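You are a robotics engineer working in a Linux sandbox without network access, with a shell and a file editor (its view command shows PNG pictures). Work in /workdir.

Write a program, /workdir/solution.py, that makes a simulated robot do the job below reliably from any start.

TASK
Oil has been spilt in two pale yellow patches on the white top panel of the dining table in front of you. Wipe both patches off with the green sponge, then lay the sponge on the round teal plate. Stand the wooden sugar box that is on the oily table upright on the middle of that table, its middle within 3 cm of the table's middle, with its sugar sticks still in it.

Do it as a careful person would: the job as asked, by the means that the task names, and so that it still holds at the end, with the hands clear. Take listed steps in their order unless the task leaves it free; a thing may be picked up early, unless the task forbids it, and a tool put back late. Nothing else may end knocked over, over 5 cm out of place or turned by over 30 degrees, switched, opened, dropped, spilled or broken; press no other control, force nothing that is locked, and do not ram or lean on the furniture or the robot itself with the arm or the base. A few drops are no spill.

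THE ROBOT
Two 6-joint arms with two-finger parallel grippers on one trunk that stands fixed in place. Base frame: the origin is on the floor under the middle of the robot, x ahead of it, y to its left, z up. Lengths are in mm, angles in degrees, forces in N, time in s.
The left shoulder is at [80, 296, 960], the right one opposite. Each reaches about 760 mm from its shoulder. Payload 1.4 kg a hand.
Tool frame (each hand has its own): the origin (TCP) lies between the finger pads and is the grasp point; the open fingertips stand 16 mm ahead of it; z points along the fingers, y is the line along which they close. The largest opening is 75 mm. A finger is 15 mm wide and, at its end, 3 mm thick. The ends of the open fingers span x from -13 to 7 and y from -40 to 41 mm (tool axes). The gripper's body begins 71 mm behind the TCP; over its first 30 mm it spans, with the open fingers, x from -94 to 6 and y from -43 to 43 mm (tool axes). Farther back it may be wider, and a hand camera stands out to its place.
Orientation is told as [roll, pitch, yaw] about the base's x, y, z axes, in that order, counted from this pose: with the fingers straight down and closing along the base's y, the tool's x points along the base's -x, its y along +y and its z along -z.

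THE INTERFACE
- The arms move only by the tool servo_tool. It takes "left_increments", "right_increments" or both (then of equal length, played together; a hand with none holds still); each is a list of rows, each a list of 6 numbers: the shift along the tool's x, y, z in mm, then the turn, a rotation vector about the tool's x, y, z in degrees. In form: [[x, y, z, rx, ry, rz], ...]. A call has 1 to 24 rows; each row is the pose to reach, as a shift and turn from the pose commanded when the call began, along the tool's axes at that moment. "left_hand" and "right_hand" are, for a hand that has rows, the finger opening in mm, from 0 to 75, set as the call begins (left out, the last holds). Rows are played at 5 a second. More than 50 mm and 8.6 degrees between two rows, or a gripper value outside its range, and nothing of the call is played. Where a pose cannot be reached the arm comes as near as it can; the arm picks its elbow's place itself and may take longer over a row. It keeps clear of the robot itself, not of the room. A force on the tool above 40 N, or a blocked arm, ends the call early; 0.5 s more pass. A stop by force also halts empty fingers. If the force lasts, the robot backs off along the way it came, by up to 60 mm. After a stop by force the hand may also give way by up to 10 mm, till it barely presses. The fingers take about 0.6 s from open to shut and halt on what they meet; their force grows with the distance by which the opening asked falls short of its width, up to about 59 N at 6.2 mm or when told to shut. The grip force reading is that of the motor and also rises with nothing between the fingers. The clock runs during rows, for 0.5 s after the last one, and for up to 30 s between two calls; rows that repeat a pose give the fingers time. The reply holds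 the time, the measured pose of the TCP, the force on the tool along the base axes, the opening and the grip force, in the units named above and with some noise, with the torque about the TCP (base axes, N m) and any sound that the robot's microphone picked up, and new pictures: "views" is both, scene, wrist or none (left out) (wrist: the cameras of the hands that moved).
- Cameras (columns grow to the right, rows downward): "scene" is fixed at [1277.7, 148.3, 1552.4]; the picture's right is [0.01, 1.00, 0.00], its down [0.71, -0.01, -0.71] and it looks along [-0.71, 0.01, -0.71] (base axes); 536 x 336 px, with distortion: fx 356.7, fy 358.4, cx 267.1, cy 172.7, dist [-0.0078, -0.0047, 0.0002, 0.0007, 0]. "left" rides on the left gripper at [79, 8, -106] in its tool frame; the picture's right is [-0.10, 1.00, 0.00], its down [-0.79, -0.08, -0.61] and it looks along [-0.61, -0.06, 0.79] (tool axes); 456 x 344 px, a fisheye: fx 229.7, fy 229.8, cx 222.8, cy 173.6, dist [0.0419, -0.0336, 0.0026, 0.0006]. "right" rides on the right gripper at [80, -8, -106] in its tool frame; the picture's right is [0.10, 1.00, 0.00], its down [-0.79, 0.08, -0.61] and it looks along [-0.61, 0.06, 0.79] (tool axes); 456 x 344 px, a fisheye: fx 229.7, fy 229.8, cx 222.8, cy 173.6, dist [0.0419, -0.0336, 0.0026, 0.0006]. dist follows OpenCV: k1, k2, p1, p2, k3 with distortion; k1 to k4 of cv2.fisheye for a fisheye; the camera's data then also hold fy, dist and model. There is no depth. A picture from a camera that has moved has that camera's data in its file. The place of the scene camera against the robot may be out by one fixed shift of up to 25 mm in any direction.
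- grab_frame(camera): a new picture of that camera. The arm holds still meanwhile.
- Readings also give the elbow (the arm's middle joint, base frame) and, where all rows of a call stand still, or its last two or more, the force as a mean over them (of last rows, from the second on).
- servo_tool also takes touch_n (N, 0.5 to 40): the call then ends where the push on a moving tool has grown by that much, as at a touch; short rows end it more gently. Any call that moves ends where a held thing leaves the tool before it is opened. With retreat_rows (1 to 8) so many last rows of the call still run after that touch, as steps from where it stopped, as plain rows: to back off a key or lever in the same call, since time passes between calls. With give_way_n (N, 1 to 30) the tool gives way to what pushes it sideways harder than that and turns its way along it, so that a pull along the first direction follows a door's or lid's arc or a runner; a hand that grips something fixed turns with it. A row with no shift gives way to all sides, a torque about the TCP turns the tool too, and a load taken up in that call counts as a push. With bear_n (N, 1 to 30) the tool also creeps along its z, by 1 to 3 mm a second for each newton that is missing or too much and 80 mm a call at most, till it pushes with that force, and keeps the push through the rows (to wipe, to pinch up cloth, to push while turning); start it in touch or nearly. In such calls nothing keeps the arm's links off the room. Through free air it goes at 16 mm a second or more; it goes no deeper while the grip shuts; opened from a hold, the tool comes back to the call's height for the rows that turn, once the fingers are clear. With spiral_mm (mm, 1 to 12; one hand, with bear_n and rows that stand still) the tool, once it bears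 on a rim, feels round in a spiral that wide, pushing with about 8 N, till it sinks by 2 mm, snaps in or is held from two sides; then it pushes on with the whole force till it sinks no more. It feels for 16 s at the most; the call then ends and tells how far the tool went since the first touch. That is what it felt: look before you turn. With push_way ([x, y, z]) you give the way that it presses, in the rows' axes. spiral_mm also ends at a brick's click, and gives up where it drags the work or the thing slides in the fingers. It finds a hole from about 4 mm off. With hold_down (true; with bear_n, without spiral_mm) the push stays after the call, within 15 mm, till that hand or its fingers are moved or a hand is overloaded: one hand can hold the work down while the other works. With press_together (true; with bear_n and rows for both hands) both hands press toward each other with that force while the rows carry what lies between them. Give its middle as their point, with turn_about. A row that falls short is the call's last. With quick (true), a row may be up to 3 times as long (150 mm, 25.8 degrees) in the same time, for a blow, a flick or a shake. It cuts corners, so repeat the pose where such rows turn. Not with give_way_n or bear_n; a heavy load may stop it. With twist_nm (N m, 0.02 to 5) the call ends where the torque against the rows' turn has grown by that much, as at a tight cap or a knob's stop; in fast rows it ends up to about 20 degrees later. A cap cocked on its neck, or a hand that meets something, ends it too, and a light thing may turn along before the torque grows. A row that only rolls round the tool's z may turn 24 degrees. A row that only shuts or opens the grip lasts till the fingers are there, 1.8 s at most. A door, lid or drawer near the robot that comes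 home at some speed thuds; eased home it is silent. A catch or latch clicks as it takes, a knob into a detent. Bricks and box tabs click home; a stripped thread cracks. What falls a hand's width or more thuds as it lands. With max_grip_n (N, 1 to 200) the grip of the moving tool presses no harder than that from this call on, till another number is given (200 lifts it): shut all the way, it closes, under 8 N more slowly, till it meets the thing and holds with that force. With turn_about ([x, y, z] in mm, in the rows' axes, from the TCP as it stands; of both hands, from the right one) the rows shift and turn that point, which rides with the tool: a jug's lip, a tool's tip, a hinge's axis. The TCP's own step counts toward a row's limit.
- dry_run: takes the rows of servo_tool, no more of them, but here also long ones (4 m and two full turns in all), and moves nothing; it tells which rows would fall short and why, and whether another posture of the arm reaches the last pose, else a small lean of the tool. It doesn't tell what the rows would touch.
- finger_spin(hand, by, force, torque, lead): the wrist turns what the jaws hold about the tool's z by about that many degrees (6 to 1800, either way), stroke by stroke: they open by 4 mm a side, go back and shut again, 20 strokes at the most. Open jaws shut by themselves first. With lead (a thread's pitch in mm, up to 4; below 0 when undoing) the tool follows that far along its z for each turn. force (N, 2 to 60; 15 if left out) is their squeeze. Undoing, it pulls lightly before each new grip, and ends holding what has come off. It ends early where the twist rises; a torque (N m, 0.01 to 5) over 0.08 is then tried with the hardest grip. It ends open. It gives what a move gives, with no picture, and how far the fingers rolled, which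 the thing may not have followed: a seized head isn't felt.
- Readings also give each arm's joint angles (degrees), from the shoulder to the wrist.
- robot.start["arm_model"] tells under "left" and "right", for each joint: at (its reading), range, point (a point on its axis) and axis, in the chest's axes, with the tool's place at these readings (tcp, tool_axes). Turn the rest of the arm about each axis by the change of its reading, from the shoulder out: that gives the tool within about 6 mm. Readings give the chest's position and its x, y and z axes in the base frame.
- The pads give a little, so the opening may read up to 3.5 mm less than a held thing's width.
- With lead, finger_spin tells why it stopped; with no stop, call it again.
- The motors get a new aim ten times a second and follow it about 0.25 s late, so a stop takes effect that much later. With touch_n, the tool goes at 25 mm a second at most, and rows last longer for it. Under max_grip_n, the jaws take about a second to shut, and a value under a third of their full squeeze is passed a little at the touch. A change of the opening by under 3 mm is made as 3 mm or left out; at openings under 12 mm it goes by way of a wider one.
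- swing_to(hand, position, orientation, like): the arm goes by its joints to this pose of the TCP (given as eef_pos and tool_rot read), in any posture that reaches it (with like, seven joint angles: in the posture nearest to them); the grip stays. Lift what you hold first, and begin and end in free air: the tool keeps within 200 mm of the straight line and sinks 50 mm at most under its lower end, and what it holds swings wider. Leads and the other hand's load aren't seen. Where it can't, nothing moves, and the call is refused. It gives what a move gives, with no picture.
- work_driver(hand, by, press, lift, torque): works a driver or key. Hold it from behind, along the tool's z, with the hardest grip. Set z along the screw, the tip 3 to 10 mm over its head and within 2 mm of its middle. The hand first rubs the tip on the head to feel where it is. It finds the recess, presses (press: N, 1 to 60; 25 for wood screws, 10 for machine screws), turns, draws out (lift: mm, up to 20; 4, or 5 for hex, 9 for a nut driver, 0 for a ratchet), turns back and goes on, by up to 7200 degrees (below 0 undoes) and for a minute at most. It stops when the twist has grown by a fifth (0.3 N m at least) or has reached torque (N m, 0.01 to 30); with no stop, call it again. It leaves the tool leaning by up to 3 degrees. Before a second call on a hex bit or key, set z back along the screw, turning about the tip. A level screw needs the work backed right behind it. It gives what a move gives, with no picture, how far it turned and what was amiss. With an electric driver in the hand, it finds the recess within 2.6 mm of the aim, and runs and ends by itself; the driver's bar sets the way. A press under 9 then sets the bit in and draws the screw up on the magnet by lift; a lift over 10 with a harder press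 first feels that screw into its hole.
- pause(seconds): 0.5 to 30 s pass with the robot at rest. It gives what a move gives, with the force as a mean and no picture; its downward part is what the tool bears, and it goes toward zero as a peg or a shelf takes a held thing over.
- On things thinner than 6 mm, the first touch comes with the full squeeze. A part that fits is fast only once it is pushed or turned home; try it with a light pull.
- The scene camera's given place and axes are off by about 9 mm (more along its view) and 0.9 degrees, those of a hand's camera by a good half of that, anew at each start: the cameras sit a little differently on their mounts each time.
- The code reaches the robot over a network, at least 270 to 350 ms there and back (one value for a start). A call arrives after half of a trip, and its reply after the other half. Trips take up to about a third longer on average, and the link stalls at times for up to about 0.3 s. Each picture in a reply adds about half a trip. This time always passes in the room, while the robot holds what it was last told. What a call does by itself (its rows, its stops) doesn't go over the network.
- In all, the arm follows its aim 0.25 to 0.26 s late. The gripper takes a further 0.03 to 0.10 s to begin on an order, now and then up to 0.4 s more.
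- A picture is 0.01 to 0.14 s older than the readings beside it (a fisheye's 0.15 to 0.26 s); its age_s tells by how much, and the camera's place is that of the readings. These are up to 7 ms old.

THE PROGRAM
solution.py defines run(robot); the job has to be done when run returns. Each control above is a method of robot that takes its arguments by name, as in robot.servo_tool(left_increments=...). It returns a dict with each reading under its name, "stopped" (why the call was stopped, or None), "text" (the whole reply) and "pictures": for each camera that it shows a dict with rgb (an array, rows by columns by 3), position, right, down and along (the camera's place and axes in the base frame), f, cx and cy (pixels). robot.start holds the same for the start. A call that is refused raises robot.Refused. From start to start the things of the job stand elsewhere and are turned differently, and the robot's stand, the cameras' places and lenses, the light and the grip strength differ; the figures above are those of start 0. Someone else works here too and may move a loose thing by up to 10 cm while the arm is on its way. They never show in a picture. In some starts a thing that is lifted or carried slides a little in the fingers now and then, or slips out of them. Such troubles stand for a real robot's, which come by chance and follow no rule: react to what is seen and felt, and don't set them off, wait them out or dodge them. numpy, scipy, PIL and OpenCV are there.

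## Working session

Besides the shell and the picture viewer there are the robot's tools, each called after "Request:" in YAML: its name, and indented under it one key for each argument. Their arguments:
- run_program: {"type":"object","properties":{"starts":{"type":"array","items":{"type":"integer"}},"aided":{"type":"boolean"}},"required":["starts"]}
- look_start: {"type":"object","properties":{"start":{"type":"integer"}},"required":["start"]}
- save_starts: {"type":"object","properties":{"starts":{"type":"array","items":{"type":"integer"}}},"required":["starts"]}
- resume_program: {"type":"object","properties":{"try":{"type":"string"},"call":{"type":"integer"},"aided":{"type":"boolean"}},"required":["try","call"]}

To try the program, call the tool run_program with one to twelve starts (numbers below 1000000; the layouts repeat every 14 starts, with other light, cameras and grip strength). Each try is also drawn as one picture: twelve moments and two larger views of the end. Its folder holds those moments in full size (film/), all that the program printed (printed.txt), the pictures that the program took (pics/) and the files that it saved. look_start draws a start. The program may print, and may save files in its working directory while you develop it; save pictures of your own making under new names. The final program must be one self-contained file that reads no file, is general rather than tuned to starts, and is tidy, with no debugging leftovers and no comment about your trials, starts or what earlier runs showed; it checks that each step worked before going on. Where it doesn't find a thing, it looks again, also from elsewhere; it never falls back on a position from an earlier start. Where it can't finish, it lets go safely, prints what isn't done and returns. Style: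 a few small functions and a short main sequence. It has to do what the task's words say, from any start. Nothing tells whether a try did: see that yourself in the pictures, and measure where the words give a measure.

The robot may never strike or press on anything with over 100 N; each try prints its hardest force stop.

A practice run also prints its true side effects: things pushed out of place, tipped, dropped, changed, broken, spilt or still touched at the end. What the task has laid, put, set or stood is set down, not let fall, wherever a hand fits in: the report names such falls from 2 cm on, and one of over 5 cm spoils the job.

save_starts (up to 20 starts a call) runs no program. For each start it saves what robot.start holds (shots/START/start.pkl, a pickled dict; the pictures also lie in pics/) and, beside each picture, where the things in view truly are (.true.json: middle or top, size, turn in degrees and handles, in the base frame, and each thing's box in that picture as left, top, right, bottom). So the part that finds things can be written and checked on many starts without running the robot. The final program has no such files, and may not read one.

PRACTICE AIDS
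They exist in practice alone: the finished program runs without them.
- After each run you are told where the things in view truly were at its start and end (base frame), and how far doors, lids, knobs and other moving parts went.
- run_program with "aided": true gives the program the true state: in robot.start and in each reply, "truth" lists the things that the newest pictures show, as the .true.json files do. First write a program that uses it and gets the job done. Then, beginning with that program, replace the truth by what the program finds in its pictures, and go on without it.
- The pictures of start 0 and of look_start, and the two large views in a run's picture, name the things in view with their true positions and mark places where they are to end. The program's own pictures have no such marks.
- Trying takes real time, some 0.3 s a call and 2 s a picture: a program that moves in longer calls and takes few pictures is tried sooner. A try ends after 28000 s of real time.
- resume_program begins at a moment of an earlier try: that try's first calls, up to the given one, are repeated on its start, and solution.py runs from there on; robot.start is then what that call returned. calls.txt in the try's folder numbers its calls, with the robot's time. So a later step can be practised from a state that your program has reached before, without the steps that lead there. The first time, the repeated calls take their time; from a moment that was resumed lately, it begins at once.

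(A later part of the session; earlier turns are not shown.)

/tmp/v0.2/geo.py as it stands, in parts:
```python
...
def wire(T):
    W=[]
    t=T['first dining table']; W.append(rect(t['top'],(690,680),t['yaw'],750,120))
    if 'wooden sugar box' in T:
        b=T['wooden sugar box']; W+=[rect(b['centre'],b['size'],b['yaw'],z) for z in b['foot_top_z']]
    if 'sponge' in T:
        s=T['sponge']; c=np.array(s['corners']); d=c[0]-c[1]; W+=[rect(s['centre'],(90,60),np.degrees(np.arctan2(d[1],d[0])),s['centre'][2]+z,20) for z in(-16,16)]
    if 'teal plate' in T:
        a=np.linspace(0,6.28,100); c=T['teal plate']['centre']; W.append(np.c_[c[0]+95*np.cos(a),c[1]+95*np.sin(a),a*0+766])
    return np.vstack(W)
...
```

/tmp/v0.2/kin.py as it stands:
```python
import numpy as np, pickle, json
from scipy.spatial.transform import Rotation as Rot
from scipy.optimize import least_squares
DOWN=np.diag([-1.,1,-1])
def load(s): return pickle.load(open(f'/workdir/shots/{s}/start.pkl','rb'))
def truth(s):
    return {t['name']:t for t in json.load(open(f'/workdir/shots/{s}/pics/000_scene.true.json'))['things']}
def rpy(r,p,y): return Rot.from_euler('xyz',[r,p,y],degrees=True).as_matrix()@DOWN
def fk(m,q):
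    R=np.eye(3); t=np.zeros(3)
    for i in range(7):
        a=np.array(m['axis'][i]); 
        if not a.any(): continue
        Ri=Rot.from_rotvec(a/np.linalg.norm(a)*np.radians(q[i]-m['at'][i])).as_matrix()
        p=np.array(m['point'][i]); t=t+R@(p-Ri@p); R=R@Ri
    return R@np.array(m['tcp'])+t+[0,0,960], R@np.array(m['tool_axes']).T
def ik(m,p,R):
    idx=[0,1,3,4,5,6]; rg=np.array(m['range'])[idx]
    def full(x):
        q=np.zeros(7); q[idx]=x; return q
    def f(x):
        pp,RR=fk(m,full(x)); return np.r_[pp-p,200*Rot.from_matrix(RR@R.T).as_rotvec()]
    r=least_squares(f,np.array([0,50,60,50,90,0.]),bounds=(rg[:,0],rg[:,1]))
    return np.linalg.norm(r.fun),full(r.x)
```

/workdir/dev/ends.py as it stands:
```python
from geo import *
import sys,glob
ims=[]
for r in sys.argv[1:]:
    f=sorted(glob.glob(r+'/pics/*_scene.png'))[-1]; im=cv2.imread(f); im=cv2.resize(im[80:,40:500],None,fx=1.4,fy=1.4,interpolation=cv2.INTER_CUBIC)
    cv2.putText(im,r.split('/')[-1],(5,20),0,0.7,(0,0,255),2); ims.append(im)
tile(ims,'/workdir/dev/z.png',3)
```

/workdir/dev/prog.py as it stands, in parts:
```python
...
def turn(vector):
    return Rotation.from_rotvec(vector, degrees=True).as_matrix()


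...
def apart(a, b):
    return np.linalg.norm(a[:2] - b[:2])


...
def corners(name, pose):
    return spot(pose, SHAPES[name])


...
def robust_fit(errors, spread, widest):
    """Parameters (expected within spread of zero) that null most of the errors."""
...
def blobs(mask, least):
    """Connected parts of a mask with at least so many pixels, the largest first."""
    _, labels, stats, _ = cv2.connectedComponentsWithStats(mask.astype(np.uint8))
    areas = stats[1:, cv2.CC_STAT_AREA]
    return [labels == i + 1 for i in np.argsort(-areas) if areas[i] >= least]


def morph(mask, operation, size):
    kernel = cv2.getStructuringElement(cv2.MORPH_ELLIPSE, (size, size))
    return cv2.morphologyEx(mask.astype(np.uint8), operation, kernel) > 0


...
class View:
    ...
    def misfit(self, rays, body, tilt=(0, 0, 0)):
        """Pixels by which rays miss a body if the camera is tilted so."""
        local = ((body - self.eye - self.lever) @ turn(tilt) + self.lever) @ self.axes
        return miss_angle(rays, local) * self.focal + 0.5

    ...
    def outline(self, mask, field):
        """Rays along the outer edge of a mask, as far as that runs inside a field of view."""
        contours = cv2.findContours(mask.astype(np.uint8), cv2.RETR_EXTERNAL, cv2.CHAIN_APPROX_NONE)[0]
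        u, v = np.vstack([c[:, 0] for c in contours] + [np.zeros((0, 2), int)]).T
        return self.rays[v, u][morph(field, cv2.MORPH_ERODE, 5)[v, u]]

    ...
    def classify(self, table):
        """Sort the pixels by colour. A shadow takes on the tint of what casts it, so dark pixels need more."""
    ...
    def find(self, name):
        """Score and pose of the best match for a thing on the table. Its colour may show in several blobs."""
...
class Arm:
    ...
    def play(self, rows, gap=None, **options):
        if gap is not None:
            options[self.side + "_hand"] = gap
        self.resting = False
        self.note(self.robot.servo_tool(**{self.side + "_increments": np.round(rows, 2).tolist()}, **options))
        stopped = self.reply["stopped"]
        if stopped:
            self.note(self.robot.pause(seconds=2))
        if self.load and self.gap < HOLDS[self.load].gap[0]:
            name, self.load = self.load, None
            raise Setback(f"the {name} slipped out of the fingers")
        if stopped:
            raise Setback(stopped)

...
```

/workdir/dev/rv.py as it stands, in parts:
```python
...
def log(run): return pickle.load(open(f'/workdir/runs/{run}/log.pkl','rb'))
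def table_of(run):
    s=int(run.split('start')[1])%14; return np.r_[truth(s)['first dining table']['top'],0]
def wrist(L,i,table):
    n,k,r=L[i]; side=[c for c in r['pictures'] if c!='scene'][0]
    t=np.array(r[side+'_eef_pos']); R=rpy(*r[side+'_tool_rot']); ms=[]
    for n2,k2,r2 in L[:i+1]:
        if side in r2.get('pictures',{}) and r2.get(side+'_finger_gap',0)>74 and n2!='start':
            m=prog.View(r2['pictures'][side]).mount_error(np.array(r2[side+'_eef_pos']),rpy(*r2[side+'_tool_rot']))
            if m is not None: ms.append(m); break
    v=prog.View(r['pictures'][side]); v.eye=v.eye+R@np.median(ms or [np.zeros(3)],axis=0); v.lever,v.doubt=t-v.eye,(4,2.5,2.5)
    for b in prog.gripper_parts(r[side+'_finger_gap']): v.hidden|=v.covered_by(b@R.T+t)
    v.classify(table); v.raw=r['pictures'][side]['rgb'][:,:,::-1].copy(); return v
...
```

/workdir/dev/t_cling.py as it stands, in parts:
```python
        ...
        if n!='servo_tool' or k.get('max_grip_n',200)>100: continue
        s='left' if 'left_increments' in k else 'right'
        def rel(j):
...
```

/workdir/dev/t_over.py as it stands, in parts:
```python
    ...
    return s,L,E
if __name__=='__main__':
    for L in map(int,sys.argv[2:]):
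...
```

```bash
cd /workdir/dev; export OMP_NUM_THREADS=1 OPENBLAS_NUM_THREADS=1; cat geo.py | head -40; cat > t_tie.py <<'E'
from rv import *
import sys,os
from multiprocessing import Pool
NM={'sponge':'sponge','teal plate':'plate','wooden sugar box':'box'}
def tie(v,table,spread):
    white = prog.morph(v.masks["table"] & ~v.hidden, cv2.MORPH_OPEN, 5)
    parts = [part for part in prog.blobs(white, 300) if (part & v.top).sum() > 300]
    edge = v.outline(sum(parts, white * 0), ~v.hidden)
    f=lambda x: v.misfit(edge, prog.corners("table", table + x[:4]), x[4:])
    x = prog.robust_fit(f, spread, 20)
    return x,np.sum(np.abs(f(x))<2),len(edge)
def one(run):
    run=run.rstrip('/').split('/')[-1]; L=log(run); tb=table_of(run); out=[]
    for i,(n,k,r) in enumerate(L):
        if n!='servo_tool' or k.get('views')!='both': continue
        s='left' if 'left_increments' in k else 'right'
        if r[s+'_eef_pos'][2]<935: continue
        try: v=wrist(L,i,tb)
        except Exception as e: continue
        T={NM[t['name']]:np.array(t['centre']) for t in r['truth'] if t['name'] in NM}
        def errs():
            e={}
            for nm in ('plate','box'):
                sc,p=v.find(nm)
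                if sc>0.6 and nm in T: e[nm]=(p[:2]-T[nm][:2]).round().astype(int).tolist()+[int(prog.apart(p,v.eye))]
            return e
        e0=errs()
        x,good,n=tie(v,tb,[15,15,8,0.01,3,3,3])
        R=prog.turn(x[4:]); v.eye=v.eye+v.lever-R@v.lever-x[:3]; v.axes=R@v.axes; v.lever=R@v.lever; v.doubt=(2,1,1); v.classify(tb)
        e1=errs()
        out.append((run,i,s,x.round(1),good,n,e0,e1))
    return out
if __name__=='__main__':
    with Pool(4) as p: res=sum(p.map(one,sys.argv[1:]),[])
    A={'plate':[],'box':[]}
    for run,i,s,x,good,n,e0,e1 in res:
        if len(res)<45 or any(np.hypot(*e[:2])>14 for e in e1.values()): print(run[4:],i,s[0],x[[0,1,2,4,5,6]].tolist(),good,n,e0,e1)
        for nm in e0:
            if nm in e1: A[nm].append((np.hypot(*e0[nm][:2]),np.hypot(*e1[nm][:2])))
    for nm in A: a=np.array(A[nm]); print(nm,len(a),np.percentile(a,[50,90,100],axis=0).round(1).tolist())
E
nproc; time python3 t_tie.py ../runs/036* ../runs/037* ../runs/034*
```

```text
import numpy as np, cv2, pickle
from kin import *
def camR(p): 
    R=np.array([p['right'],p['down'],p['along']]).T
    u,_,vt=np.linalg.svd(R); return u@vt
def project(p,P,R=None,t=None):
    R=camR(p) if R is None else R; t=p['position'] if t is None else t
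    c=(np.asarray(P,float)-t)@R; k=p['dist']
    if p['model']=='fisheye':
        r=np.hypot(c[...,0],c[...,1])+1e-9; th=np.arctan2(r,c[...,2])
        d=th*(1+k[0]*th**2+k[1]*th**4+k[2]*th**6+k[3]*th**8); x=c[...,0]/r*d; y=c[...,1]/r*d
        bad=th>1.3
    else:
        a=c[...,0]/c[...,2]; b=c[...,1]/c[...,2]; r2=a*a+b*b; g=1+k[0]*r2+k[1]*r2**2+k[4]*r2**3
        x=a*g+2*k[2]*a*b+k[3]*(r2+2*a*a); y=b*g+k[2]*(r2+2*b*b)+2*k[3]*a*b; bad=(c[...,2]<=0)|(r2>2)
    uv=np.stack([p['cx']+p['f']*x,p['cy']+p['fy']*y],-1); uv[bad]=np.nan
    return uv
def rect(c,size,yaw,z,n=40):
    a=np.radians(yaw); ex=np.array([np.cos(a),np.sin(a),0]); ey=np.array([-np.sin(a),np.cos(a),0])
    C=[np.array([c[0],c[1],z])+sx*size[0]/2*ex+sy*size[1]/2*ey for sx,sy in((1,1),(-1,1),(-1,-1),(1,-1),(1,1))]
    return np.vstack([np.linspace(C[i],C[i+1],n) for i in range(4)])
def wire(T):
    W=[]
    t=T['first dining table']; W.append(rect(t['top'],(690,680),t['yaw'],750,120))
    if 'wooden sugar box' in T:
        b=T['wooden sugar box']; W+=[rect(b['centre'],b['size'],b['yaw'],z) for z in b['foot_top_z']]
    if 'sponge' in T:
        s=T['sponge']; c=np.array(s['corners']); d=c[0]-c[1]; W+=[rect(s['centre'],(90,60),np.degrees(np.arctan2(d[1],d[0])),s['centre'][2]+z,20) for z in(-16,16)]
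    if 'teal plate' in T:
        a=np.linspace(0,6.28,100); c=T['teal plate']['centre']; W.append(np.c_[c[0]+95*np.cos(a),c[1]+95*np.sin(a),a*0+766])
    return np.vstack(W)
def draw(p,pts,S=1,im=None,col=(0,0,255)):
    if im is None: im=cv2.resize(p['rgb'][:,:,::-1],None,fx=S,fy=S,interpolation=cv2.INTER_CUBIC).copy()
    for u,v in pts:
        if np.isfinite(u) and abs(u)<2000 and abs(v)<2000: cv2.circle(im,(int(round((u+.5)*S-.5)),int(round((v+.5)*S-.5))),0 if S<2 else 1,col,-1)
    return im
def tile(ims,out,n=3):
    h=max(i.shape[0] for i in ims); w=max(i.shape[1] for i in ims)
    ims=[cv2.copyMakeBorder(i,0,h-i.shape[0],0,w-i.shape[1],0) for i in ims]
    while len(ims)%n: ims.append(np.zeros_like(ims[0]))
1
start202 15 l [-5.0, -7.7, 4.8, 0.4, 1.1, -7.2] 408 873 {'plate': [3, 3, 107], 'box': [9, 24, 322]} {'plate': [-1, 7, 102], 'box': [-9, 11, 299]}
start202 76 l [9.7, -0.9, 22.9, -0.7, -1.1, -6.2] 335 1583 {'box': [-20, 5, 201]} {'box': [-18, -8, 200]}
start208 18 r [0.6, 0.8, -1.1, 1.0, -1.6, -3.3] 428 828 {'plate': [-21, 10, 416], 'box': [-32, 19, 537]} {'plate': [-2, -2, 410], 'box': [20, 29, 581]}
start208 79 l [29.8, -4.5, -7.4, 4.0, -2.3, 1.7] 219 1239 {'plate': [17, -33, 90], 'box': [2, -29, 304]} {'plate': [11, -11, 128]}
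start208 83 l [24.5, 2.9, -1.9, 1.2, 0.5, 1.9] 433 1207 {'plate': [1, -6, 177], 'box': [20, -17, 429]} {'plate': [-15, -6, 182], 'box': [17, -12, 447]}
start208 143 l [32.7, -0.7, 2.1, 0.7, -1.6, 1.9] 395 1116 {'plate': [6, -7, 185], 'box': [11, -19, 439]} {'plate': [-15, -3, 196], 'box': [23, -21, 482]}
start213 18 l [9.1, -8.7, 3.1, 0.9, 3.5, 0.6] 290 858 {'plate': [10, 1, 144], 'box': [-4, -2, 252]} {'plate': [-10, 8, 145], 'box': [-18, 8, 242]}
start216 74 l [7.8, 2.0, 20.3, 0.4, -1.3, -6.1] 367 1585 {'box': [-17, 5, 203]} {'box': [-14, -8, 202]}
start216 81 l [-11.0, -19.0, 16.4, -0.5, 2.7, -6.5] 411 965 {'plate': [-3, 3, 101], 'box': [4, 25, 321]} {'plate': [-9, 13, 91]}
start216 97 l [-8.1, -14.5, 11.2, 0.1, 1.8, -6.7] 408 963 {'plate': [-1, 4, 102], 'box': [5, 24, 322]} {'plate': [-5, 11, 96], 'box': [-11, 12, 297]}
start216 100 l [-8.5, -15.1, 11.6, 0.1, 1.8, -6.6] 406 961 {'plate': [-3, 3, 99], 'box': [4, 23, 319]} {'plate': [-7, 11, 91], 'box': [-13, 16, 292]}
start216 206 r [23.0, 16.1, -8.6, 0.9, -3.9, 3.0] 326 946 {'plate': [15, 2, 423], 'box': [7, 9, 422]} {'plate': [-8, 19, 462]}
start217 5 r [1.0, 0.7, -6.6, 1.3, -1.8, 4.0] 416 886 {'plate': [3, 8, 406], 'box': [25, -21, 583]} {'plate': [-16, 10, 409], 'box': [9, 10, 596]}
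start217 18 r [-0.9, -4.8, -5.6, 1.0, -1.8, 4.1] 407 808 {'plate': [3, -2, 416], 'box': [-3, -48, 558]} {'plate': [-15, 7, 421], 'box': [4, 9, 600]}
start236 11 r [0.6, 0.2, -1.8, 1.4, -1.5, -2.8] 443 818 {'plate': [-19, -6, 400]} {'plate': [-3, -4, 407], 'box': [24, 30, 586]}
start236 70 l [15.9, -6.4, -2.4, 4.7, 0.9, 1.8] 211 998 {'plate': [16, -37, 105], 'box': [4, -33, 323]} {'plate': [4, -14, 126], 'box': [2, -7, 344]}
start300 59 l [11.6, -1.9, 27.2, -0.9, -1.5, -6.2] 339 1548 {'box': [-22, 14, 211]} {'box': [-20, -7, 207]}
start301 64 l [15.0, 10.6, 12.9, -1.9, -1.1, 0.5] 319 1444 {'plate': [6, -8, 82], 'box': [9, -4, 346]} {'plate': [-11, -21, 78], 'box': [-16, -20, 336]}
start306 80 l [10.4, 1.2, 2.3, 4.3, 3.0, 2.4] 240 1262 {'plate': [24, -36, 87], 'box': [5, -34, 300]} {'plate': [-1, -20, 94], 'box': [-7, -17, 303]}
start307 61 l [-7.9, -22.3, -10.3, 2.1, 2.1, -1.4] 282 1007 {'box': [-6, -4, 325]} {'box': [10, 25, 332]}
start209 61 l [-5.5, -39.6, -11.0, 0.6, 1.3, -0.5] 276 1496 {'box': [-3, -11, 341]} {'box': [4, 32, 342]}
plate 143 [[10.0, 4.5], [23.6, 11.4], [43.6, 23.7]]
box 130 [[22.5, 4.2], [37.6, 14.4], [56.9, 35.2]]
real	0m48.172s
user	1m32.256s
sys	0m1.688s
```

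```bash
cd /workdir/dev; export OMP_NUM_THREADS=1 OPENBLAS_NUM_THREADS=1; sed -n '/## centre_box/,$p' ../runs/038_start300/printed.txt | cut -c1-170 | head -60; cat > t_boxtr.py <<'E'
from rv import *
import sys
L=log(sys.argv[1]); 
for i in range(int(sys.argv[2]),int(sys.argv[3])):
    n,k,r=L[i]
    for t in r.get('truth') or []:
        if t['name']=='wooden sugar box': print(i,r.get('left_eef_pos'),r.get('left_finger_gap'),{a:b for a,b in t.items() if a not in('name','box','size','handles')})
E
python3 t_boxtr.py 038_start300 96 110 | cut -c1-260
```

```text
## centre_box
  76 t144.0 l n10 [459.8 171.4 900. ] [0.0, -9.6, -18.4] F[-7.8, 3.0, -1.9] gap 75.0 0.0N 75  
  77 t145.1 l n1 [460.2 171.  900. ] [0.0, -9.7, -18.4] F[-4.1, 2.2, -0.4] gap 75.0 0.1N  {'views': 'both'} 
    [77] scene  sponge [299 155  62] 0.96 plate [300 167   1] 0.62 box [541 145   1] 0.90 table [556.3  -7.8   0.1] 
    [77] wrist box [565.7 139.2 748.4   9.1] score 0.91
    offset left [-1.1  5.5 -1.1] clip 0.0
  78 t147.1 l n1 [419.2 183.6 893.2] [-0.1, -8.7, -17.9] F[7.6, -2.8, 1.2] gap 75.0 0.2N 75  
  79 t148.2 l n1 [419.1 183.7 893. ] [-0.1, -8.7, -17.9] F[4.4, -2.5, 0.6] gap 75.0 0.0N  {'views': 'both'} 
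    [79] scene  sponge [299 155  60] 0.96 plate [299 167  -1] 0.62 box [542 145   0] 0.93 table [556.3  -7.8   0.1] 
    [79] wrist box [541.5 149.3 748.8   9.2] score 0.97
    offset left [-1.2  9.8 -2.3] clip 0.0
  80 t151.1 l n4 [514.7 154.7 911. ] [0.1, -12.0, -17.0] F[-11.0, 2.8, -1.4] gap 75.0 0.1N 75  
  81 t152.3 l n1 [515.1 155.2 911. ] [0.1, -12.0, -16.9] F[-7.3, 2.2, -0.9] gap 75.0 0.0N  {'views': 'both'} 
    [81] scene  sponge [299 155  61] 0.96 plate [300 168   3] 0.63 box [541 145   1] 0.91 table [556.3  -7.8   0.1] 
    [81] wrist box [541.  136.5 751.7   7.7] score 0.97
    offset left [-1.1  1.6 -0.6] clip 0.0
  82 t155.1 l n5 [501.5 190.9 852.5] [0.5, -23.4, 7.3] F[6.7, -2.5, -0.2] gap 75.0 0.2N   
  83 t156.2 l n1 [503.3 193.6 860.6] [0.2, -25.2, 8.0] F[-1.3, 1.8, -0.9] gap 75.0 0.0N   
  84 t157.4 l n1 [503.3 193.8 860.8] [0.2, -25.2, 8.0] F[3.0, -1.3, -0.2] gap 75.0 0.1N  {'views': 'both'} 
    [84] scene  sponge [300 153  66] 0.81 plate [297 169   2] 0.62 box [541 145   0] 0.92 table [556.3  -7.8   0.1] 
    [84] wrist box [547.6 144.2 750.7   6.5] score 0.90
    offset left [5.2 0.7 0.2] clip 0.0
  85 t159.9 l n3 [511.  195.7 846.9] [0.3, -25.4, 6.8] F[-0.4, -0.8, -0.3] gap 37.9 0.0N 38  
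  86 t161.0 l n1 [513.9 194.2 844.5] [-0.4, -25.7, 6.7] F[-0.1, 0.0, 0.8] gap 37.9 0.0N 38  
  87 t162.1 l n1 [512.9 194.1 841.5] [-0.2, -25.4, 6.6] F[-2.9, 0.7, 0.7] gap 37.9 0.1N 38  
  88 t163.4 l n2 [513.6 194.6 826.1] [0.1, -24.6, 6.5] F[1.5, -1.6, 1.2] gap 37.9 0.1N 38  
  89 t165.0 l n4 [520.2 195.9 801. ] [0.4, -24.2, 6.5] F[-5.8, 1.0, 1.0] gap 37.9 0.1N 38  
  90 t166.2 l n1 [525.3 195.  802.2] [-0.4, -25.3, 6.6] F[5.9, -1.4, -0.9] gap 37.9 0.1N 38  
  91 t167.4 l n1 [519.7 196.9 797.9] [0.3, -24.4, 6.4] F[-3.0, 0.3, -0.9] gap 37.9 0.0N 38  
  92 t168.6 l n1 [522.4 196.6 800.1] [0.0, -24.9, 6.5] F[8.7, -2.2, -1.9] gap 37.9 0.0N 38  
  93 t169.7 l n1 [522.5 195.7 801.9] [-0.1, -25.0, 6.5] F[1.9, -0.2, -2.0] gap 37.9 0.0N 38  
  94 t171.0 l n2 [524.6 196.3 801.9] [-0.2, -25.4, 6.6] F[-3.5, 0.5, 2.4] gap 37.9 0.0N 38  
  95 t172.3 l n2 [527.4 195.7 796.6] [-0.2, -25.4, 6.7] F[-3.5, 0.6, 1.5] gap 37.9 0.1N 38  
  96 t173.4 l n1 [528.3 195.6 793.7] [-0.3, -25.5, 6.7] F[-5.3, -0.2, 1.0] gap 37.9 0.1N 38  
  97 t176.2 l n8 [529.9 191.9 795.3] [-1.6, -25.5, 7.0] F[-3.5, 1.4, 2.0] gap 5.5 60.1N 0 {'max_grip_n': 200} 
  98 t177.5 l n2 [528.2 193.7 801.8] [0.6, -24.8, 6.2] F[-7.5, 2.6, -2.0] gap 5.5 60.2N   
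  99 t178.7 l n1 [525.8 195.2 804.9] [1.1, -23.9, 6.2] F[2.1, -1.2, -1.4] gap 5.5 59.7N   
  100 t179.8 l n1 [525.8 194.3 804.9] [1.0, -23.9, 6.2] F[-1.9, 1.8, -2.6] gap 5.5 60.1N   
  101 t180.9 l n1 [529.8 193.  806.4] [0.6, -24.8, 6.3] F[5.6, -0.6, -3.3] gap 5.5 60.3N   
  102 t183.9 l n10 [554.4  41.2 825.4] [-1.1, -26.9, 0.3] F[-10.9, 6.9, -0.9] gap 5.0 60.1N   
  103 t185.2 l n2 [556.6  42.  821.8] [-1.1, -26.7, 0.5] F[-2.1, 2.7, 2.8] gap 5.0 60.2N   
## put_down
  104 t187.1 l n5 [555.5  40.4 819.8] [-1.4, -27.8, 0.7] F[6.2, -0.7, 6.9] gap 5.0 59.7N   
  105 t190.0 l n10 [555.3  40.5 820. ] [-1.3, -27.8, 0.6] F[-2.7, 2.8, 5.7] gap 5.1 60.2N  {'bear_n': 1.5} 
## release
  106 t192.5 l n6 [545.9  45.1 800.6] [0.3, -24.9, -0.2] F[-1.6, 1.8, 1.6] gap 38.1 0.0N 38  
  107 t195.1 l n8 [521.7  45.5 853.6] [0.9, -23.2, -0.2] F[0.3, -0.6, -1.4] gap 38.1 0.1N   
  108 t196.1 l n1 [521.2  45.7 853.5] [1.0, -23.1, -0.2] F[1.9, -0.3, -0.1] gap 38.1 0.0N  {'views': 'both'} 
    [108] scene  sponge [291 174 -12] 0.90 plate [315 170   1] 0.72 box [560  -2  -7] 0.94 table [556.3  -7.8   0.1] 
    offset left [5.2 0.7 0.2] clip 0.0
    loom 0.0
  109 t198.5 l n3 [518.6  47.3 919.7] [0.1, -24.6, 0.1] F[-1.7, 2.5, -2.2] gap 75.0 0.0N 75  
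  110 t201.6 l n11 [286.  396.9 983.4] [-0.2, -1.1, 0.4] F[5.5, 2.2, 2.0] gap 75.0 0.1N 75  
## box_centred
## locate box
    [111] scene  sponge [299 155  62] 0.96 plate [312 168   1] 0.91 box [560  -2  -7] 0.94 table [556.3  -7.8   0.1] 
## locate -> [559.54819566  -1.56408272 750.          -7.06688278]
## box_centred -> True
## sponge_laid
## locate plate
96 [533.5, 196.3, 793.9] 37.9 {'centre': [537.0, 142.0, 777.0], 'yaw': 0.0, 'tilt': 0, 'foot_top_z': [750.0, 805.0]}
97 [535.1, 192.6, 795.5] 5.5 {'centre': [538.0, 144.0, 778.0], 'yaw': -1.0, 'tilt': 1, 'foot_top_z': [750.0, 807.0]}
98 [533.4, 194.4, 802.0] 5.5 {'centre': [537.0, 147.0, 782.0], 'yaw': 0.0, 'tilt': 4, 'foot_top_z': [750.0, 814.0]}
99 [531.0, 195.9, 805.1] 5.5 {'centre': [534.0, 148.0, 784.0], 'yaw': 0.0, 'tilt': 5, 'foot_top_z': [750.0, 818.0]}
100 [531.0, 195.0, 805.1] 5.5 {'centre': [534.0, 148.0, 784.0], 'yaw': 0.0, 'tilt': 5, 'foot_top_z': [750.0, 818.0]}
101 [535.0, 193.7, 806.6] 5.5 {'centre': [538.0, 147.0, 785.0], 'yaw': 0.0, 'tilt': 4, 'foot_top_z': [753.0, 818.0]}
102 [559.6, 41.9, 825.6] 5.0 {'centre': [556.0, -3.0, 780.0], 'yaw': -7.0, 'tilt': 2, 'foot_top_z': [750.0, 809.0]}
103 [561.8, 42.7, 822.0] 5.0 {'centre': [557.0, -4.0, 778.0], 'yaw': -7.0, 'tilt': 1, 'foot_top_z': [750.0, 806.0]}
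104 [560.7, 41.1, 820.0] 5.0 {'centre': [557.0, -4.0, 777.0], 'yaw': -7.0, 'tilt': 0, 'foot_top_z': [750.0, 805.0]}
105 [560.5, 41.2, 820.2] 5.1 {'centre': [557.0, -5.0, 777.0], 'yaw': -7.0, 'tilt': 0, 'foot_top_z': [750.0, 805.0]}
106 [551.1, 45.8, 800.8] 38.1 {'centre': [557.0, -5.0, 777.0], 'yaw': -7.0, 'tilt': 0, 'foot_top_z': [750.0, 805.0]}
107 [526.9, 46.2, 853.8] 38.1 {'centre': [557.0, -5.0, 777.0], 'yaw': -7.0, 'tilt': 0, 'foot_top_z': [750.0, 805.0]}
108 [526.4, 46.4, 853.7] 38.1 {'centre': [557.0, -5.0, 777.0], 'yaw': -7.0, 'tilt': 0, 'foot_top_z': [750.0, 805.0]}
109 [523.8, 48.0, 919.9] 75.0 {'centre': [557.0, -5.0, 777.0], 'yaw': -7.0, 'tilt': 0, 'foot_top_z': [750.0, 805.0]}
```

```bash
cd /workdir; cat dev/prog.py dev/rec.py > solution.py; cat > dev/summ.py <<'E'
from rv import *
import sys,re
for run in sys.argv[1:]:
    run=run.rstrip('/').split('/')[-1]; L=log(run); T={}
    for n,k,r in L:
        for t in r.get('truth') or []:
            if 'centre' in t or 'top' in t: T[t['name']]=np.array(t.get('centre',t.get('top')))
    txt=open(f'/workdir/runs/{run}/printed.txt').read()
    print(run,int(run.split('start')[1])%14,f"sponge {prog.apart(T['sponge'],T['teal plate']):.0f} z{T['sponge'][2]:.0f} box {prog.apart(T['wooden sugar box'],T['first dining table']):.0f} wipes {txt.count('## wipe'+chr(10))} boxes {txt.count('## centre_box')} calls {len(L)}",'WASHED'*('WASHED' in txt),re.findall(r'(?:Setback|Not done|Traceback|STOPPED)[^\n]{0,70}',txt) or '')
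E
cd dev; export OMP_NUM_THREADS=1 OPENBLAS_NUM_THREADS=1; python3 summ.py ../runs/038*
```

```text
038_start10 10 sponge 3 z772 box 5 wipes 2 boxes 1 calls 132  
038_start300 6 sponge 15 z772 box 5 wipes 2 boxes 1 calls 114  
038_start304 10 sponge 7 z772 box 5 wipes 2 boxes 1 calls 132  
038_start305 11 sponge 14 z772 box 2 wipes 2 boxes 1 calls 139  
038_start306 12 sponge 11 z772 box 9 wipes 2 boxes 1 calls 103  
038_start45 3 sponge 7 z772 box 2 wipes 2 boxes 1 calls 108  
```

Request:
run_program:
  starts: [312,313,314,315,316,317,318,319,320,321,322,323]
  aided: true

```text
start 312: the program ran to its end; ended at 182 s after 105 calls; force stops 0; side effects: none; picture: runs/039_start312/film.png
truly, at the start (base frame, mm): sponge middle [450.0, -200.0, 766.0]; teal plate middle [409.0, 221.0, 758.0], turned 46.0 degrees; wooden sugar box middle [680.0, 141.0, 777.0], turned 0.0 degrees; first dining table top [605.0, -10.0, 750.0], turned 0.0 degrees; sugar stick middle [680.0, 141.0, 759.0], turned 0.0 degrees; sugar stick middle [680.0, 116.0, 759.0], turned 0.0 degrees; sugar stick middle [680.0, 166.0, 759.0], turned 0.0 degrees
truly, at the end (base frame, mm): sponge middle [417.0, 227.0, 772.0]; teal plate middle [409.0, 221.0, 758.0], turned 46.0 degrees; wooden sugar box middle [600.0, -14.0, 777.0], turned 1.0 degrees; first dining table top [605.0, -10.0, 750.0], turned 0.0 degrees
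                                                                                                                                                                                                                                                                                                                                                                                                                                                                                                                                                                                                                                                                                                                                                                                                                                                                                                                                                                                                                                                                                                                                                                                                                                                                                                                                                                                                                                                                                                                                                                                                                                                                                                                                                                                                                                                                                                                                                                                                                                                                                                                                                                                                                                                                                                                                                                                                                                                                                                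                                                                                                end

start 313: the program ran to its end; ended at 206 s after 111 calls; force stops 0; side effects: none; picture: runs/039_start313/film.png
truly, at the start (base frame, mm): sponge middle [450.0, -150.0, 766.0]; teal plate middle [359.0, 164.0, 758.0], turned -178.0 degrees; wooden sugar box middle [599.0, 187.0, 777.0], turned 0.0 degrees; first dining table top [605.0, 40.0, 750.0], turned 0.0 degrees; sugar stick middle [599.0, 187.0, 759.0], turned 0.0 degrees; sugar stick middle [599.0, 162.0, 759.0], turned 0.0 degrees; sugar stick middle [599.0, 212.0, 759.0], turned 0.0 degrees
truly, at the end (base frame, mm): sponge middle [362.0, 174.0, 772.0]; teal plate middle [359.0, 164.0, 758.0], turned -178.0 degrees; wooden sugar box middle [599.0, 43.0, 777.0], turned 2.0 degrees; first dining table top [605.0, 40.0, 750.0], turned 0.0 degrees
                                                                                                                                                                                                                                                                                                                                                                                                                                                                                                                                                                                                                                                                                                                                                                                                                                                                                                                                                                                                                                                                                                                                                                                                                                                                                                                                                                                                                                                                                         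                                                                                                                                                                                                                                                                                                                                                                                                                                                                                                                                                                                                                                                                                                                                                                                                                                                                                                                                                                                                                                                                                                       end

start 314: the program ran to its end; ended at 182 s after 102 calls; force stops 0; side effects: none; picture: runs/039_start314/film.png
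truly, at the start (base frame, mm): sponge middle [400.0, -200.0, 766.0]; teal plate middle [313.0, 165.0, 758.0], turned 66.0 degrees; wooden sugar box middle [537.0, 142.0, 777.0], turned 0.0 degrees; first dining table top [555.0, -10.0, 750.0], turned 0.0 degrees; sugar stick middle [537.0, 117.0, 759.0], turned 0.0 degrees; sugar stick middle [537.0, 142.0, 759.0], turned 0.0 degrees; sugar stick middle [537.0, 167.0, 759.0], turned 0.0 degrees
truly, at the end (base frame, mm): sponge middle [312.0, 150.0, 772.0]; teal plate middle [313.0, 165.0, 758.0], turned 66.0 degrees; wooden sugar box middle [555.0, -9.0, 777.0], turned -7.0 degrees; first dining table top [555.0, -10.0, 750.0], turned 0.0 degrees
                                                                                                                                                                                                                                                                                                                                                                                                                                                                                                                                                                                                                                                                                                                                                                                                                                                                                                                                                                                                                                                                                                                                                                                                                                                                                                                                                                                                                                                                                                                                                                                                                                                                                                                                             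                                                                                                                                                                                                                                                                                                                                                                                                                                                                                                                                                                                                                                                                                                                                                                                                                                                   end

start 315: the program ran to its end; ended at 195 s after 107 calls; force stops 0; side effects: none; picture: runs/039_start315/film.png
truly, at the start (base frame, mm): sponge middle [400.0, -150.0, 766.0]; teal plate middle [358.0, 162.0, 758.0], turned 86.0 degrees; wooden sugar box middle [659.0, 166.0, 777.0], turned 0.0 degrees; first dining table top [555.0, 40.0, 750.0], turned 0.0 degrees; sugar stick middle [659.0, 191.0, 759.0], turned 0.0 degrees; sugar stick middle [659.0, 166.0, 759.0], turned 0.0 degrees; sugar stick middle [659.0, 141.0, 759.0], turned 0.0 degrees
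truly, at the end (base frame, mm): sponge middle [356.0, 160.0, 772.0]; teal plate middle [358.0, 162.0, 758.0], turned 86.0 degrees; wooden sugar box middle [557.0, 38.0, 777.0], turned 1.0 degrees; first dining table top [555.0, 40.0, 750.0], turned 0.0 degrees
                                                                                                                                                                                                                                                                                                                                                                                                                                                                                                                                                                                                                                                                                                                                                                                                                                                                                                                                                                                                                                                                                                                                                                                                                                                                                                                                                                                                                                                                                                                                                                                                                                                                                                                                                                                                                                                                                                                                                                                                                                                                                                                                                                                                                       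                                                                                                                                                                                                                                                                                                                                                                         end

start 316: the program ran to its end; ended at 187 s after 104 calls; force stops 0; side effects: none; picture: runs/039_start316/film.png
truly, at the start (base frame, mm): sponge middle [450.0, -100.0, 766.0]; teal plate middle [371.0, 236.0, 758.0], turned 155.0 degrees; wooden sugar box middle [661.0, 245.0, 777.0], turned 0.0 degrees; first dining table top [605.0, 90.0, 750.0], turned 0.0 degrees
truly, at the end (base frame, mm): sponge middle [373.0, 238.0, 772.0]; teal plate middle [371.0, 236.0, 758.0], turned 155.0 degrees; wooden sugar box middle [607.0, 87.0, 777.0], turned 0.0 degrees; first dining table top [605.0, 90.0, 750.0], turned 0.0 degrees
                                                                                                                                                                                                                                                                                                                                                                                                                                                                                                                                                                                                                                                                                                                                                                                                                                                                                                                                                                                                                                                                                                                                                                                                                                                                                                                                                                                                            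                                                                                                                                                                                                                                                                                                                                                                                                                                                                                                                                                                                                                                                                                                                                                                                                                                                                                                                                                                                                                                                                                                                                                                                    end

start 317: the program ran to its end; ended at 184 s after 104 calls; force stops 0; side effects: none; picture: runs/039_start317/film.png
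truly, at the start (base frame, mm): sponge middle [450.0, -150.0, 766.0]; teal plate middle [374.0, 184.0, 758.0], turned -111.0 degrees; wooden sugar box middle [618.0, 128.0, 777.0], turned 0.0 degrees; first dining table top [605.0, 40.0, 750.0], turned 0.0 degrees; sugar stick middle [618.0, 153.0, 759.0], turned 0.0 degrees; sugar stick middle [618.0, 128.0, 759.0], turned 0.0 degrees; sugar stick middle [618.0, 103.0, 759.0], turned 0.0 degrees
truly, at the end (base frame, mm): sponge middle [369.0, 184.0, 772.0]; teal plate middle [374.0, 184.0, 758.0], turned -111.0 degrees; wooden sugar box middle [601.0, 37.0, 777.0], turned 2.0 degrees; first dining table top [605.0, 40.0, 750.0], turned 0.0 degrees
                                                                                                                                                                                                                                                                                                                                                                                                                                                                                                                                                                                                                                                                                                                                                                                                                                                                                                                                                                                                                                                                                                                                                                                                                                                                                                                                                                                                                                                                                                                                                                                                                                                                                                                                            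                                                                                                                                                                                                                                                                                                                                                                                                                                                                                                                                                                                                                                                                                                                                                                                                                                                    end

start 318: the program ran to its end; ended at 230 s after 137 calls; force stops 0; side effects: none; picture: runs/039_start318/film.png
truly, at the start (base frame, mm): sponge middle [450.0, -150.0, 766.0]; teal plate middle [345.0, 287.0, 758.0], turned -107.0 degrees; wooden sugar box middle [626.0, 212.0, 777.0], turned 0.0 degrees; first dining table top [605.0, 40.0, 750.0], turned 0.0 degrees; sugar stick middle [626.0, 212.0, 759.0], turned 0.0 degrees; sugar stick middle [626.0, 187.0, 759.0], turned 0.0 degrees; sugar stick middle [626.0, 237.0, 759.0], turned 0.0 degrees
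truly, at the end (base frame, mm): sponge middle [352.0, 282.0, 772.0]; teal plate middle [345.0, 287.0, 758.0], turned -107.0 degrees; wooden sugar box middle [605.0, 34.0, 777.0], turned -1.0 degrees; first dining table top [605.0, 40.0, 750.0], turned 0.0 degrees
                                                                                                                                                                                                                                                                                                                                                                                                                                                                                                                                                                                                                                                                                                                                                                                                                                                                                                                                                                                                                                                                                                                                                                                                                                                                                                                                                                                                                                                                                                                                                                                                                                                                                                                                                                                                                                                                                                                                                                                                                                                                                                                                                                                                                    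                                                                                                                                                                                                                                                                                                                                                                            end

start 319: the program ran to its end; ended at 238 s after 134 calls; force stops 0; side effects: none; picture: runs/039_start319/film.png
truly, at the start (base frame, mm): sponge middle [388.0, -77.0, 766.0]; teal plate middle [395.0, 261.0, 758.0], turned -14.0 degrees; wooden sugar box middle [674.0, 167.0, 777.0], turned 0.0 degrees; first dining table top [655.0, 40.0, 750.0], turned 0.0 degrees; sugar stick middle [674.0, 142.0, 759.0], turned 0.0 degrees; sugar stick middle [674.0, 167.0, 759.0], turned 0.0 degrees; sugar stick middle [674.0, 192.0, 759.0], turned 0.0 degrees
truly, at the end (base frame, mm): sponge middle [392.0, 249.0, 772.0]; teal plate middle [395.0, 261.0, 758.0], turned -14.0 degrees; wooden sugar box middle [662.0, 41.0, 777.0], turned -1.0 degrees; first dining table top [655.0, 40.0, 750.0], turned 0.0 degrees
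                                                                                                                                                                                                                                                                                                                                                                                                                                                                                                                                                                                                                                                                                                                                                                                                                                                                                                                                                                                                                                                                                                                                                                                                                                                                                                                                                                                                                                                                                                                                                                                                                                                                                                                                                                                                                                                                                                                                                                                                                                                                                                                                                                                                                                                                                                                                                                                                                                                                                                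                                                                                                end

start 320: the program ran to its end; ended at 192 s after 107 calls; force stops 0; side effects: none; picture: runs/039_start320/film.png
truly, at the start (base frame, mm): sponge middle [450.0, -150.0, 766.0]; teal plate middle [398.0, 176.0, 758.0], turned 92.0 degrees; wooden sugar box middle [640.0, 180.0, 777.0], turned 0.0 degrees; first dining table top [605.0, 40.0, 750.0], turned 0.0 degrees; sugar stick middle [640.0, 180.0, 759.0], turned 0.0 degrees; sugar stick middle [640.0, 155.0, 759.0], turned 0.0 degrees; sugar stick middle [640.0, 205.0, 759.0], turned 0.0 degrees
truly, at the end (base frame, mm): sponge middle [391.0, 181.0, 772.0]; teal plate middle [398.0, 176.0, 758.0], turned 92.0 degrees; wooden sugar box middle [604.0, 44.0, 777.0], turned 1.0 degrees; first dining table top [605.0, 40.0, 750.0], turned 0.0 degrees
                                                                                                                                                                                                                                                                                                                                                                                                                                                                                                                                                                                                                                                                                                                                                                                                                                                                                                                                                                                                                                                                                                                                                                                                                                                                                                                                                                                                                                                                                             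                                                                                                                                                                                                                                                                                                                                                                                                                                                                                                                                                                                                                                                                                                                                                                                                                                                                                                                                                                                                                                                                                                   end

start 321: the program ran to its end; ended at 233 s after 131 calls; force stops 0; side effects: none; picture: runs/039_start321/film.png
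truly, at the start (base frame, mm): sponge middle [450.0, -100.0, 766.0]; teal plate middle [372.0, 305.0, 758.0], turned -157.0 degrees; wooden sugar box middle [660.0, 293.0, 777.0], turned 0.0 degrees; first dining table top [605.0, 90.0, 750.0], turned 0.0 degrees; sugar stick middle [660.0, 268.0, 759.0], turned 0.0 degrees; sugar stick middle [660.0, 293.0, 759.0], turned 0.0 degrees; sugar stick middle [660.0, 318.0, 759.0], turned 0.0 degrees
truly, at the end (base frame, mm): sponge middle [366.0, 265.0, 775.0]; teal plate middle [372.0, 305.0, 758.0], turned -157.0 degrees; wooden sugar box middle [597.0, 99.0, 777.0], turned -4.0 degrees; first dining table top [605.0, 90.0, 750.0], turned 0.0 degrees
                                                                                                                                                                                                                                                                                                                                                                                                                                                                                                                                                                                                                                                                                                                                                                                                                                                                                                                                                                                                                                                                                                                                                                                                                                                                                                                                                                                                                                                                                                                                                                                                                                                                                                                                           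                                                                                                                                                                                                                                                                                                                                                                                                                                                                                                                                                                                                                                                                                                                                                                                                                                                     end

start 322: the program ran to its end; ended at 224 s after 129 calls; force stops 0; side effects: none; picture: runs/039_start322/film.png
truly, at the start (base frame, mm): sponge middle [334.0, -64.0, 766.0]; teal plate middle [377.0, 308.0, 758.0], turned 15.0 degrees; wooden sugar box middle [615.0, 223.0, 777.0], turned 0.0 degrees; first dining table top [605.0, 90.0, 750.0], turned 0.0 degrees; sugar stick middle [615.0, 248.0, 759.0], turned 0.0 degrees; sugar stick middle [615.0, 223.0, 759.0], turned 0.0 degrees; sugar stick middle [615.0, 198.0, 759.0], turned 0.0 degrees
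truly, at the end (base frame, mm): sponge middle [375.0, 302.0, 772.0]; teal plate middle [377.0, 308.0, 758.0], turned 15.0 degrees; wooden sugar box middle [601.0, 93.0, 777.0], turned -1.0 degrees; first dining table top [605.0, 90.0, 750.0], turned 0.0 degrees
                                                                                                                                                                                                                                                                                                                                                                                                                                                                                                                                                                                                                                                                                                                                                                                                                                                                                                                                                                                                                                                                                                                                                                                                                                                                                                                                                                                                                                                                                                                                                                                                                                                                                                                                                                                                                                                                                                                                                                                                                                                                                                                                                                                                                      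                                                                                                                                                                                                                                                                                                                                                                          end

start 323: the program ran to its end; ended at 186 s after 111 calls; force stops 0; side effects: none; picture: runs/039_start323/film.png
truly, at the start (base frame, mm): sponge middle [450.0, -150.0, 766.0]; teal plate middle [355.0, 168.0, 758.0], turned 19.0 degrees; wooden sugar box middle [606.0, 164.0, 777.0], turned 0.0 degrees; first dining table top [605.0, 40.0, 750.0], turned 0.0 degrees; sugar stick middle [606.0, 189.0, 759.0], turned 0.0 degrees; sugar stick middle [606.0, 164.0, 759.0], turned 0.0 degrees; sugar stick middle [606.0, 139.0, 759.0], turned 0.0 degrees
truly, at the end (base frame, mm): sponge middle [367.0, 163.0, 772.0]; teal plate middle [355.0, 168.0, 758.0], turned 19.0 degrees; wooden sugar box middle [599.0, 46.0, 777.0], turned -1.0 degrees; first dining table top [605.0, 40.0, 750.0], turned 0.0 degrees
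                                                                                                                                                                                                                                                                                                                                                                                                                                                                                                                                                                                                                                                                                                                                                                                                                                                                                                                                                                                                                                                                                                                                                                                                                                                                                                                                                                                                                                                                                                                                                                                                                                                                                                                                                                                                                                                                                                                                                                                                                                                                                                                                                                                                                                                                                                                                                                                                                                                                                                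                                                                                                end
```

```bash
cd /workdir/dev; export OMP_NUM_THREADS=1 OPENBLAS_NUM_THREADS=1; python3 summ.py ../runs/039*; python3 jumps.py ../runs/039* | grep : ; python3 t_cling.py ../runs/039_start321; sed -n '/## pass_sponge/,$p' ../runs/039_start321/printed.txt | cut -c1-150 | sed -n 14,75p; python3 ends.py ../runs/039*
```

```text
039_start312 4 sponge 10 z772 box 6 wipes 2 boxes 1 calls 106  
039_start313 5 sponge 10 z772 box 7 wipes 2 boxes 1 calls 112  
039_start314 6 sponge 15 z772 box 1 wipes 2 boxes 1 calls 103  
039_start315 7 sponge 3 z772 box 3 wipes 2 boxes 1 calls 108  
039_start316 8 sponge 3 z772 box 4 wipes 2 boxes 1 calls 105  
039_start317 9 sponge 5 z772 box 5 wipes 2 boxes 1 calls 105  
039_start318 10 sponge 9 z772 box 6 wipes 2 boxes 1 calls 138  
039_start319 11 sponge 12 z772 box 7 wipes 2 boxes 1 calls 135  
039_start320 12 sponge 9 z772 box 4 wipes 2 boxes 1 calls 108  
039_start321 13 sponge 40 z775 box 12 wipes 2 boxes 1 calls 132  
039_start322 0 sponge 6 z772 box 5 wipes 2 boxes 1 calls 130  
039_start323 1 sponge 13 z772 box 8 wipes 2 boxes 1 calls 112  
039_start312 65:slide sponge -7 z803 gap33.1
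039_start313 73:slide sponge -8 z791 gap29.8
039_start316 32:slide sponge 9 z767 gap37.7 35:slide sponge -9 z774 gap37.4 54:slide sponge 7 z767 gap37.7 66:slide sponge -10 z806 gap37.4
039 321 r pitch 34 gap 39>34>34 F6 pre [ 12  -1 -14] grip [  9  -1 -15] end [ 11  -3 -17] open [ 10  -3 -18] mv_open 1 mv_rise 0 n55
039 321 l pitch 15 gap 46>41>41 F6 pre [ 13  10 -15] grip [ 10  11 -14] end [  8   1 -14] open [  8   1 -11] mv_open 1 mv_rise 0 n8
    offset right [ -3.7 -16.9   6.2] clip 0.15
    loom 0.86
  73 t130.0 r n3 [397.2 -29.8 898.8] [0.0, -33.9, 0.0] F[0.2, -1.0, -3.6] gap 75.0 0.0N 75  
  74 t132.9 r n10 [ 293.3 -380.5  977. ] [0.3, -1.2, -0.4] F[-3.4, 2.4, -3.2] gap 75.0 0.0N 75  
## sponge_laid
## locate plate
    [75] scene  sponge [431 -28   0] 0.96 plate [375 310   1] 0.52 box [673 305  -1] 0.93 table [610.9 105.6  -1.4] 
## locate -> [374.15986623 293.41960169 750.           4.15134745]
## locate sponge
    [76] scene  sponge [431 -28  -1] 0.95 plate [378 315  -6] 0.53 box [673 305  -2] 0.92 table [610.9 105.6  -1.4] 
## locate -> [431.12142616 -28.4245188  750.          -1.05038023]
## sponge_laid -> False
## lay_sponge
## locate plate
    [77] scene  sponge [431 -29  -1] 0.97 plate [380 316  -5] 0.57 box [674 304   0] 0.90 table [610.9 105.6  -1.4] 
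## locate -> [374.15986623 293.41960169 750.           4.15134745]
## locate sponge
    [78] scene  sponge [431 -28  -1] 0.96 plate [381 317  -4] 0.56 box [672 305  -1] 0.93 table [610.9 105.6  -1.4] 
## locate -> [431.15159827 -28.41979978 750.          -0.96595211]
  79 t140.1 l n14 [371.3  32.5 901.2] [-0.3, -9.9, -46.0] F[-4.5, 5.8, -1.5] gap 75.0 0.1N 75  
  80 t141.2 l n1 [371.3  32.3 901.3] [-0.3, -9.9, -46.0] F[-3.3, 4.5, -0.7] gap 75.0 0.0N  {'views': 'both'} 
    [80] scene  sponge [431 -29  -1] 0.98 plate [381 320  -2] 0.56 box [672 306  -2] 0.93 table [610.9 105.6  -1.4] 
    mount left [ 5.7 -0.2  1.8]
    [80] wrist sponge [447.3 -34.2 753.3   0.5] score 0.97
    offset left [ -4.3 -27.4   3.4] clip 0.0
  81 t144.5 l n8 [402.5 -29.1 843.1] [-0.2, -15.0, 0.0] F[-7.3, 9.6, -0.4] gap 75.0 0.0N   
  82 t145.6 l n1 [402.8 -29.5 843.5] [-0.2, -15.0, 0.0] F[-3.6, 5.4, -0.3] gap 75.0 0.0N  {'views': 'both'} 
    [82] scene  sponge [431 -28  -1] 0.96 plate [380 319  -2] 0.54 box [672 304   0] 0.91 table [610.9 105.6  -1.4] 
    mount left [ 6.  -0.4  0.9]
    [82] wrist sponge [429.4 -31.4 754.6   0.1] score 0.96
    offset left [ -5.7 -30.5   8. ] clip 0.0
  83 t147.7 l n2 [406.2 -27.5 821. ] [0.3, -14.6, -0.1] F[-4.7, 5.0, -0.1] gap 75.0 0.0N 75  
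  84 t149.0 l n2 [414.2 -32.3 811.1] [-0.6, -15.5, 0.4] F[-2.8, 2.4, 1.6] gap 75.0 0.1N 75  
  85 t150.0 l n1 [412.8 -29.1 808.1] [0.0, -14.9, 0.2] F[-1.4, 1.2, 0.6] gap 75.0 0.1N 75  
  86 t151.7 l n4 [419.3 -27.  785. ] [0.3, -14.9, 0.2] F[-0.1, -0.7, 1.0] gap 75.0 0.0N 75  
  87 t153.1 l n3 [422.1 -26.3 772.7] [0.6, -14.6, 0.1] F[-4.3, 4.1, 1.2] gap 75.0 0.0N 75  
  88 t157.9 l n8 [424.8 -27.1 772.5] [0.2, -15.2, 0.1] F[3.2, -4.1, 1.6] gap 46.0 5.7N 0 {'max_grip_n': 10} 
  89 t159.8 l n5 [421.2 -23.4 791.5] [1.5, -13.9, -0.3] F[-0.6, -0.3, -2.3] gap 41.3 6.0N   
  90 t161.0 l n2 [425.  -26.4 804.8] [0.1, -14.9, 0.1] F[-1.1, -1.0, -2.3] gap 41.3 6.8N   
  91 t166.2 l n22 [370.4 290.7 806.8] [-0.6, -15.5, -6.3] F[3.0, -1.1, -1.4] gap 41.3 7.0N   
  92 t167.3 l n1 [369.6 293.8 806.2] [-0.4, -15.3, -6.7] F[0.9, -0.7, -0.5] gap 41.3 6.2N   
    [93] scene  sponge [348 324 -17] 0.91 plate [369 307   0] 0.41 box [672 305  -1] 0.93 table [610.9 105.6  -1.4] 
## put_down
  94 t169.9 l n4 [364.3 295.4 789.3] [-0.2, -15.8, -6.4] F[0.6, 0.3, 2.3] gap 41.3 6.0N   
  95 t172.8 l n10 [364.4 295.3 779.9] [-0.2, -16.0, -6.4] F[-0.9, -1.0, 2.6] gap 41.4 7.0N  {'bear_n': 1.5} 
## release
  96 t175.0 l n6 [363.4 295.1 777.6] [-0.2, -15.6, -6.5] F[-0.1, 0.4, 1.0] gap 75.0 0.1N 75  
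  97 t177.4 l n8 [339.3 298.  838.9] [0.0, -14.1, -6.5] F[-0.1, 0.7, -2.8] gap 75.0 0.0N   
  98 t178.5 l n1 [339.4 297.9 838.9] [0.0, -14.1, -6.5] F[-0.3, -0.4, -1.0] gap 75.0 0.1N  {'views': 'both'} 
    [98] scene  sponge [367 295  -7] 0.87 plate [373 305   0] 0.50 box [674 304  -1] 0.93 table [610.9 105.6  -1.4] 
    mount left [ 6.  -0.5  1. ]
    offset left [ -5.7 -30.5   8. ] clip 0.0
    loom 0.98
  99 t180.9 l n3 [338.7 297.8 907.8] [0.0, -14.7, -6.6] F[0.2, -0.6, -3.9] gap 75.0 0.1N 75  
  100 t182.5 l n4 [295.8 428.3 975.4] [-0.1, -1.0, 0.1] F[-3.8, -1.8, -2.7] gap 75.0 0.0N 75  
## sponge_laid
## locate plate
    [101] scene  sponge [370 294  -6] 0.85 plate [384 316   1] 0.60 box [672 305   0] 0.92 table [610.9 105.6  -1.4] 
## locate -> [374.15986623 293.41960169 750.           4.15134745]
## locate sponge
    [102] scene  sponge [366 295  -7] 0.91 plate [386 318   2] 0.58 box [673 304  -1] 0.88 table [610.9 105.6  -1.4] 
## locate -> [365.93760862 295.16264299 750.          -6.84615001]
```

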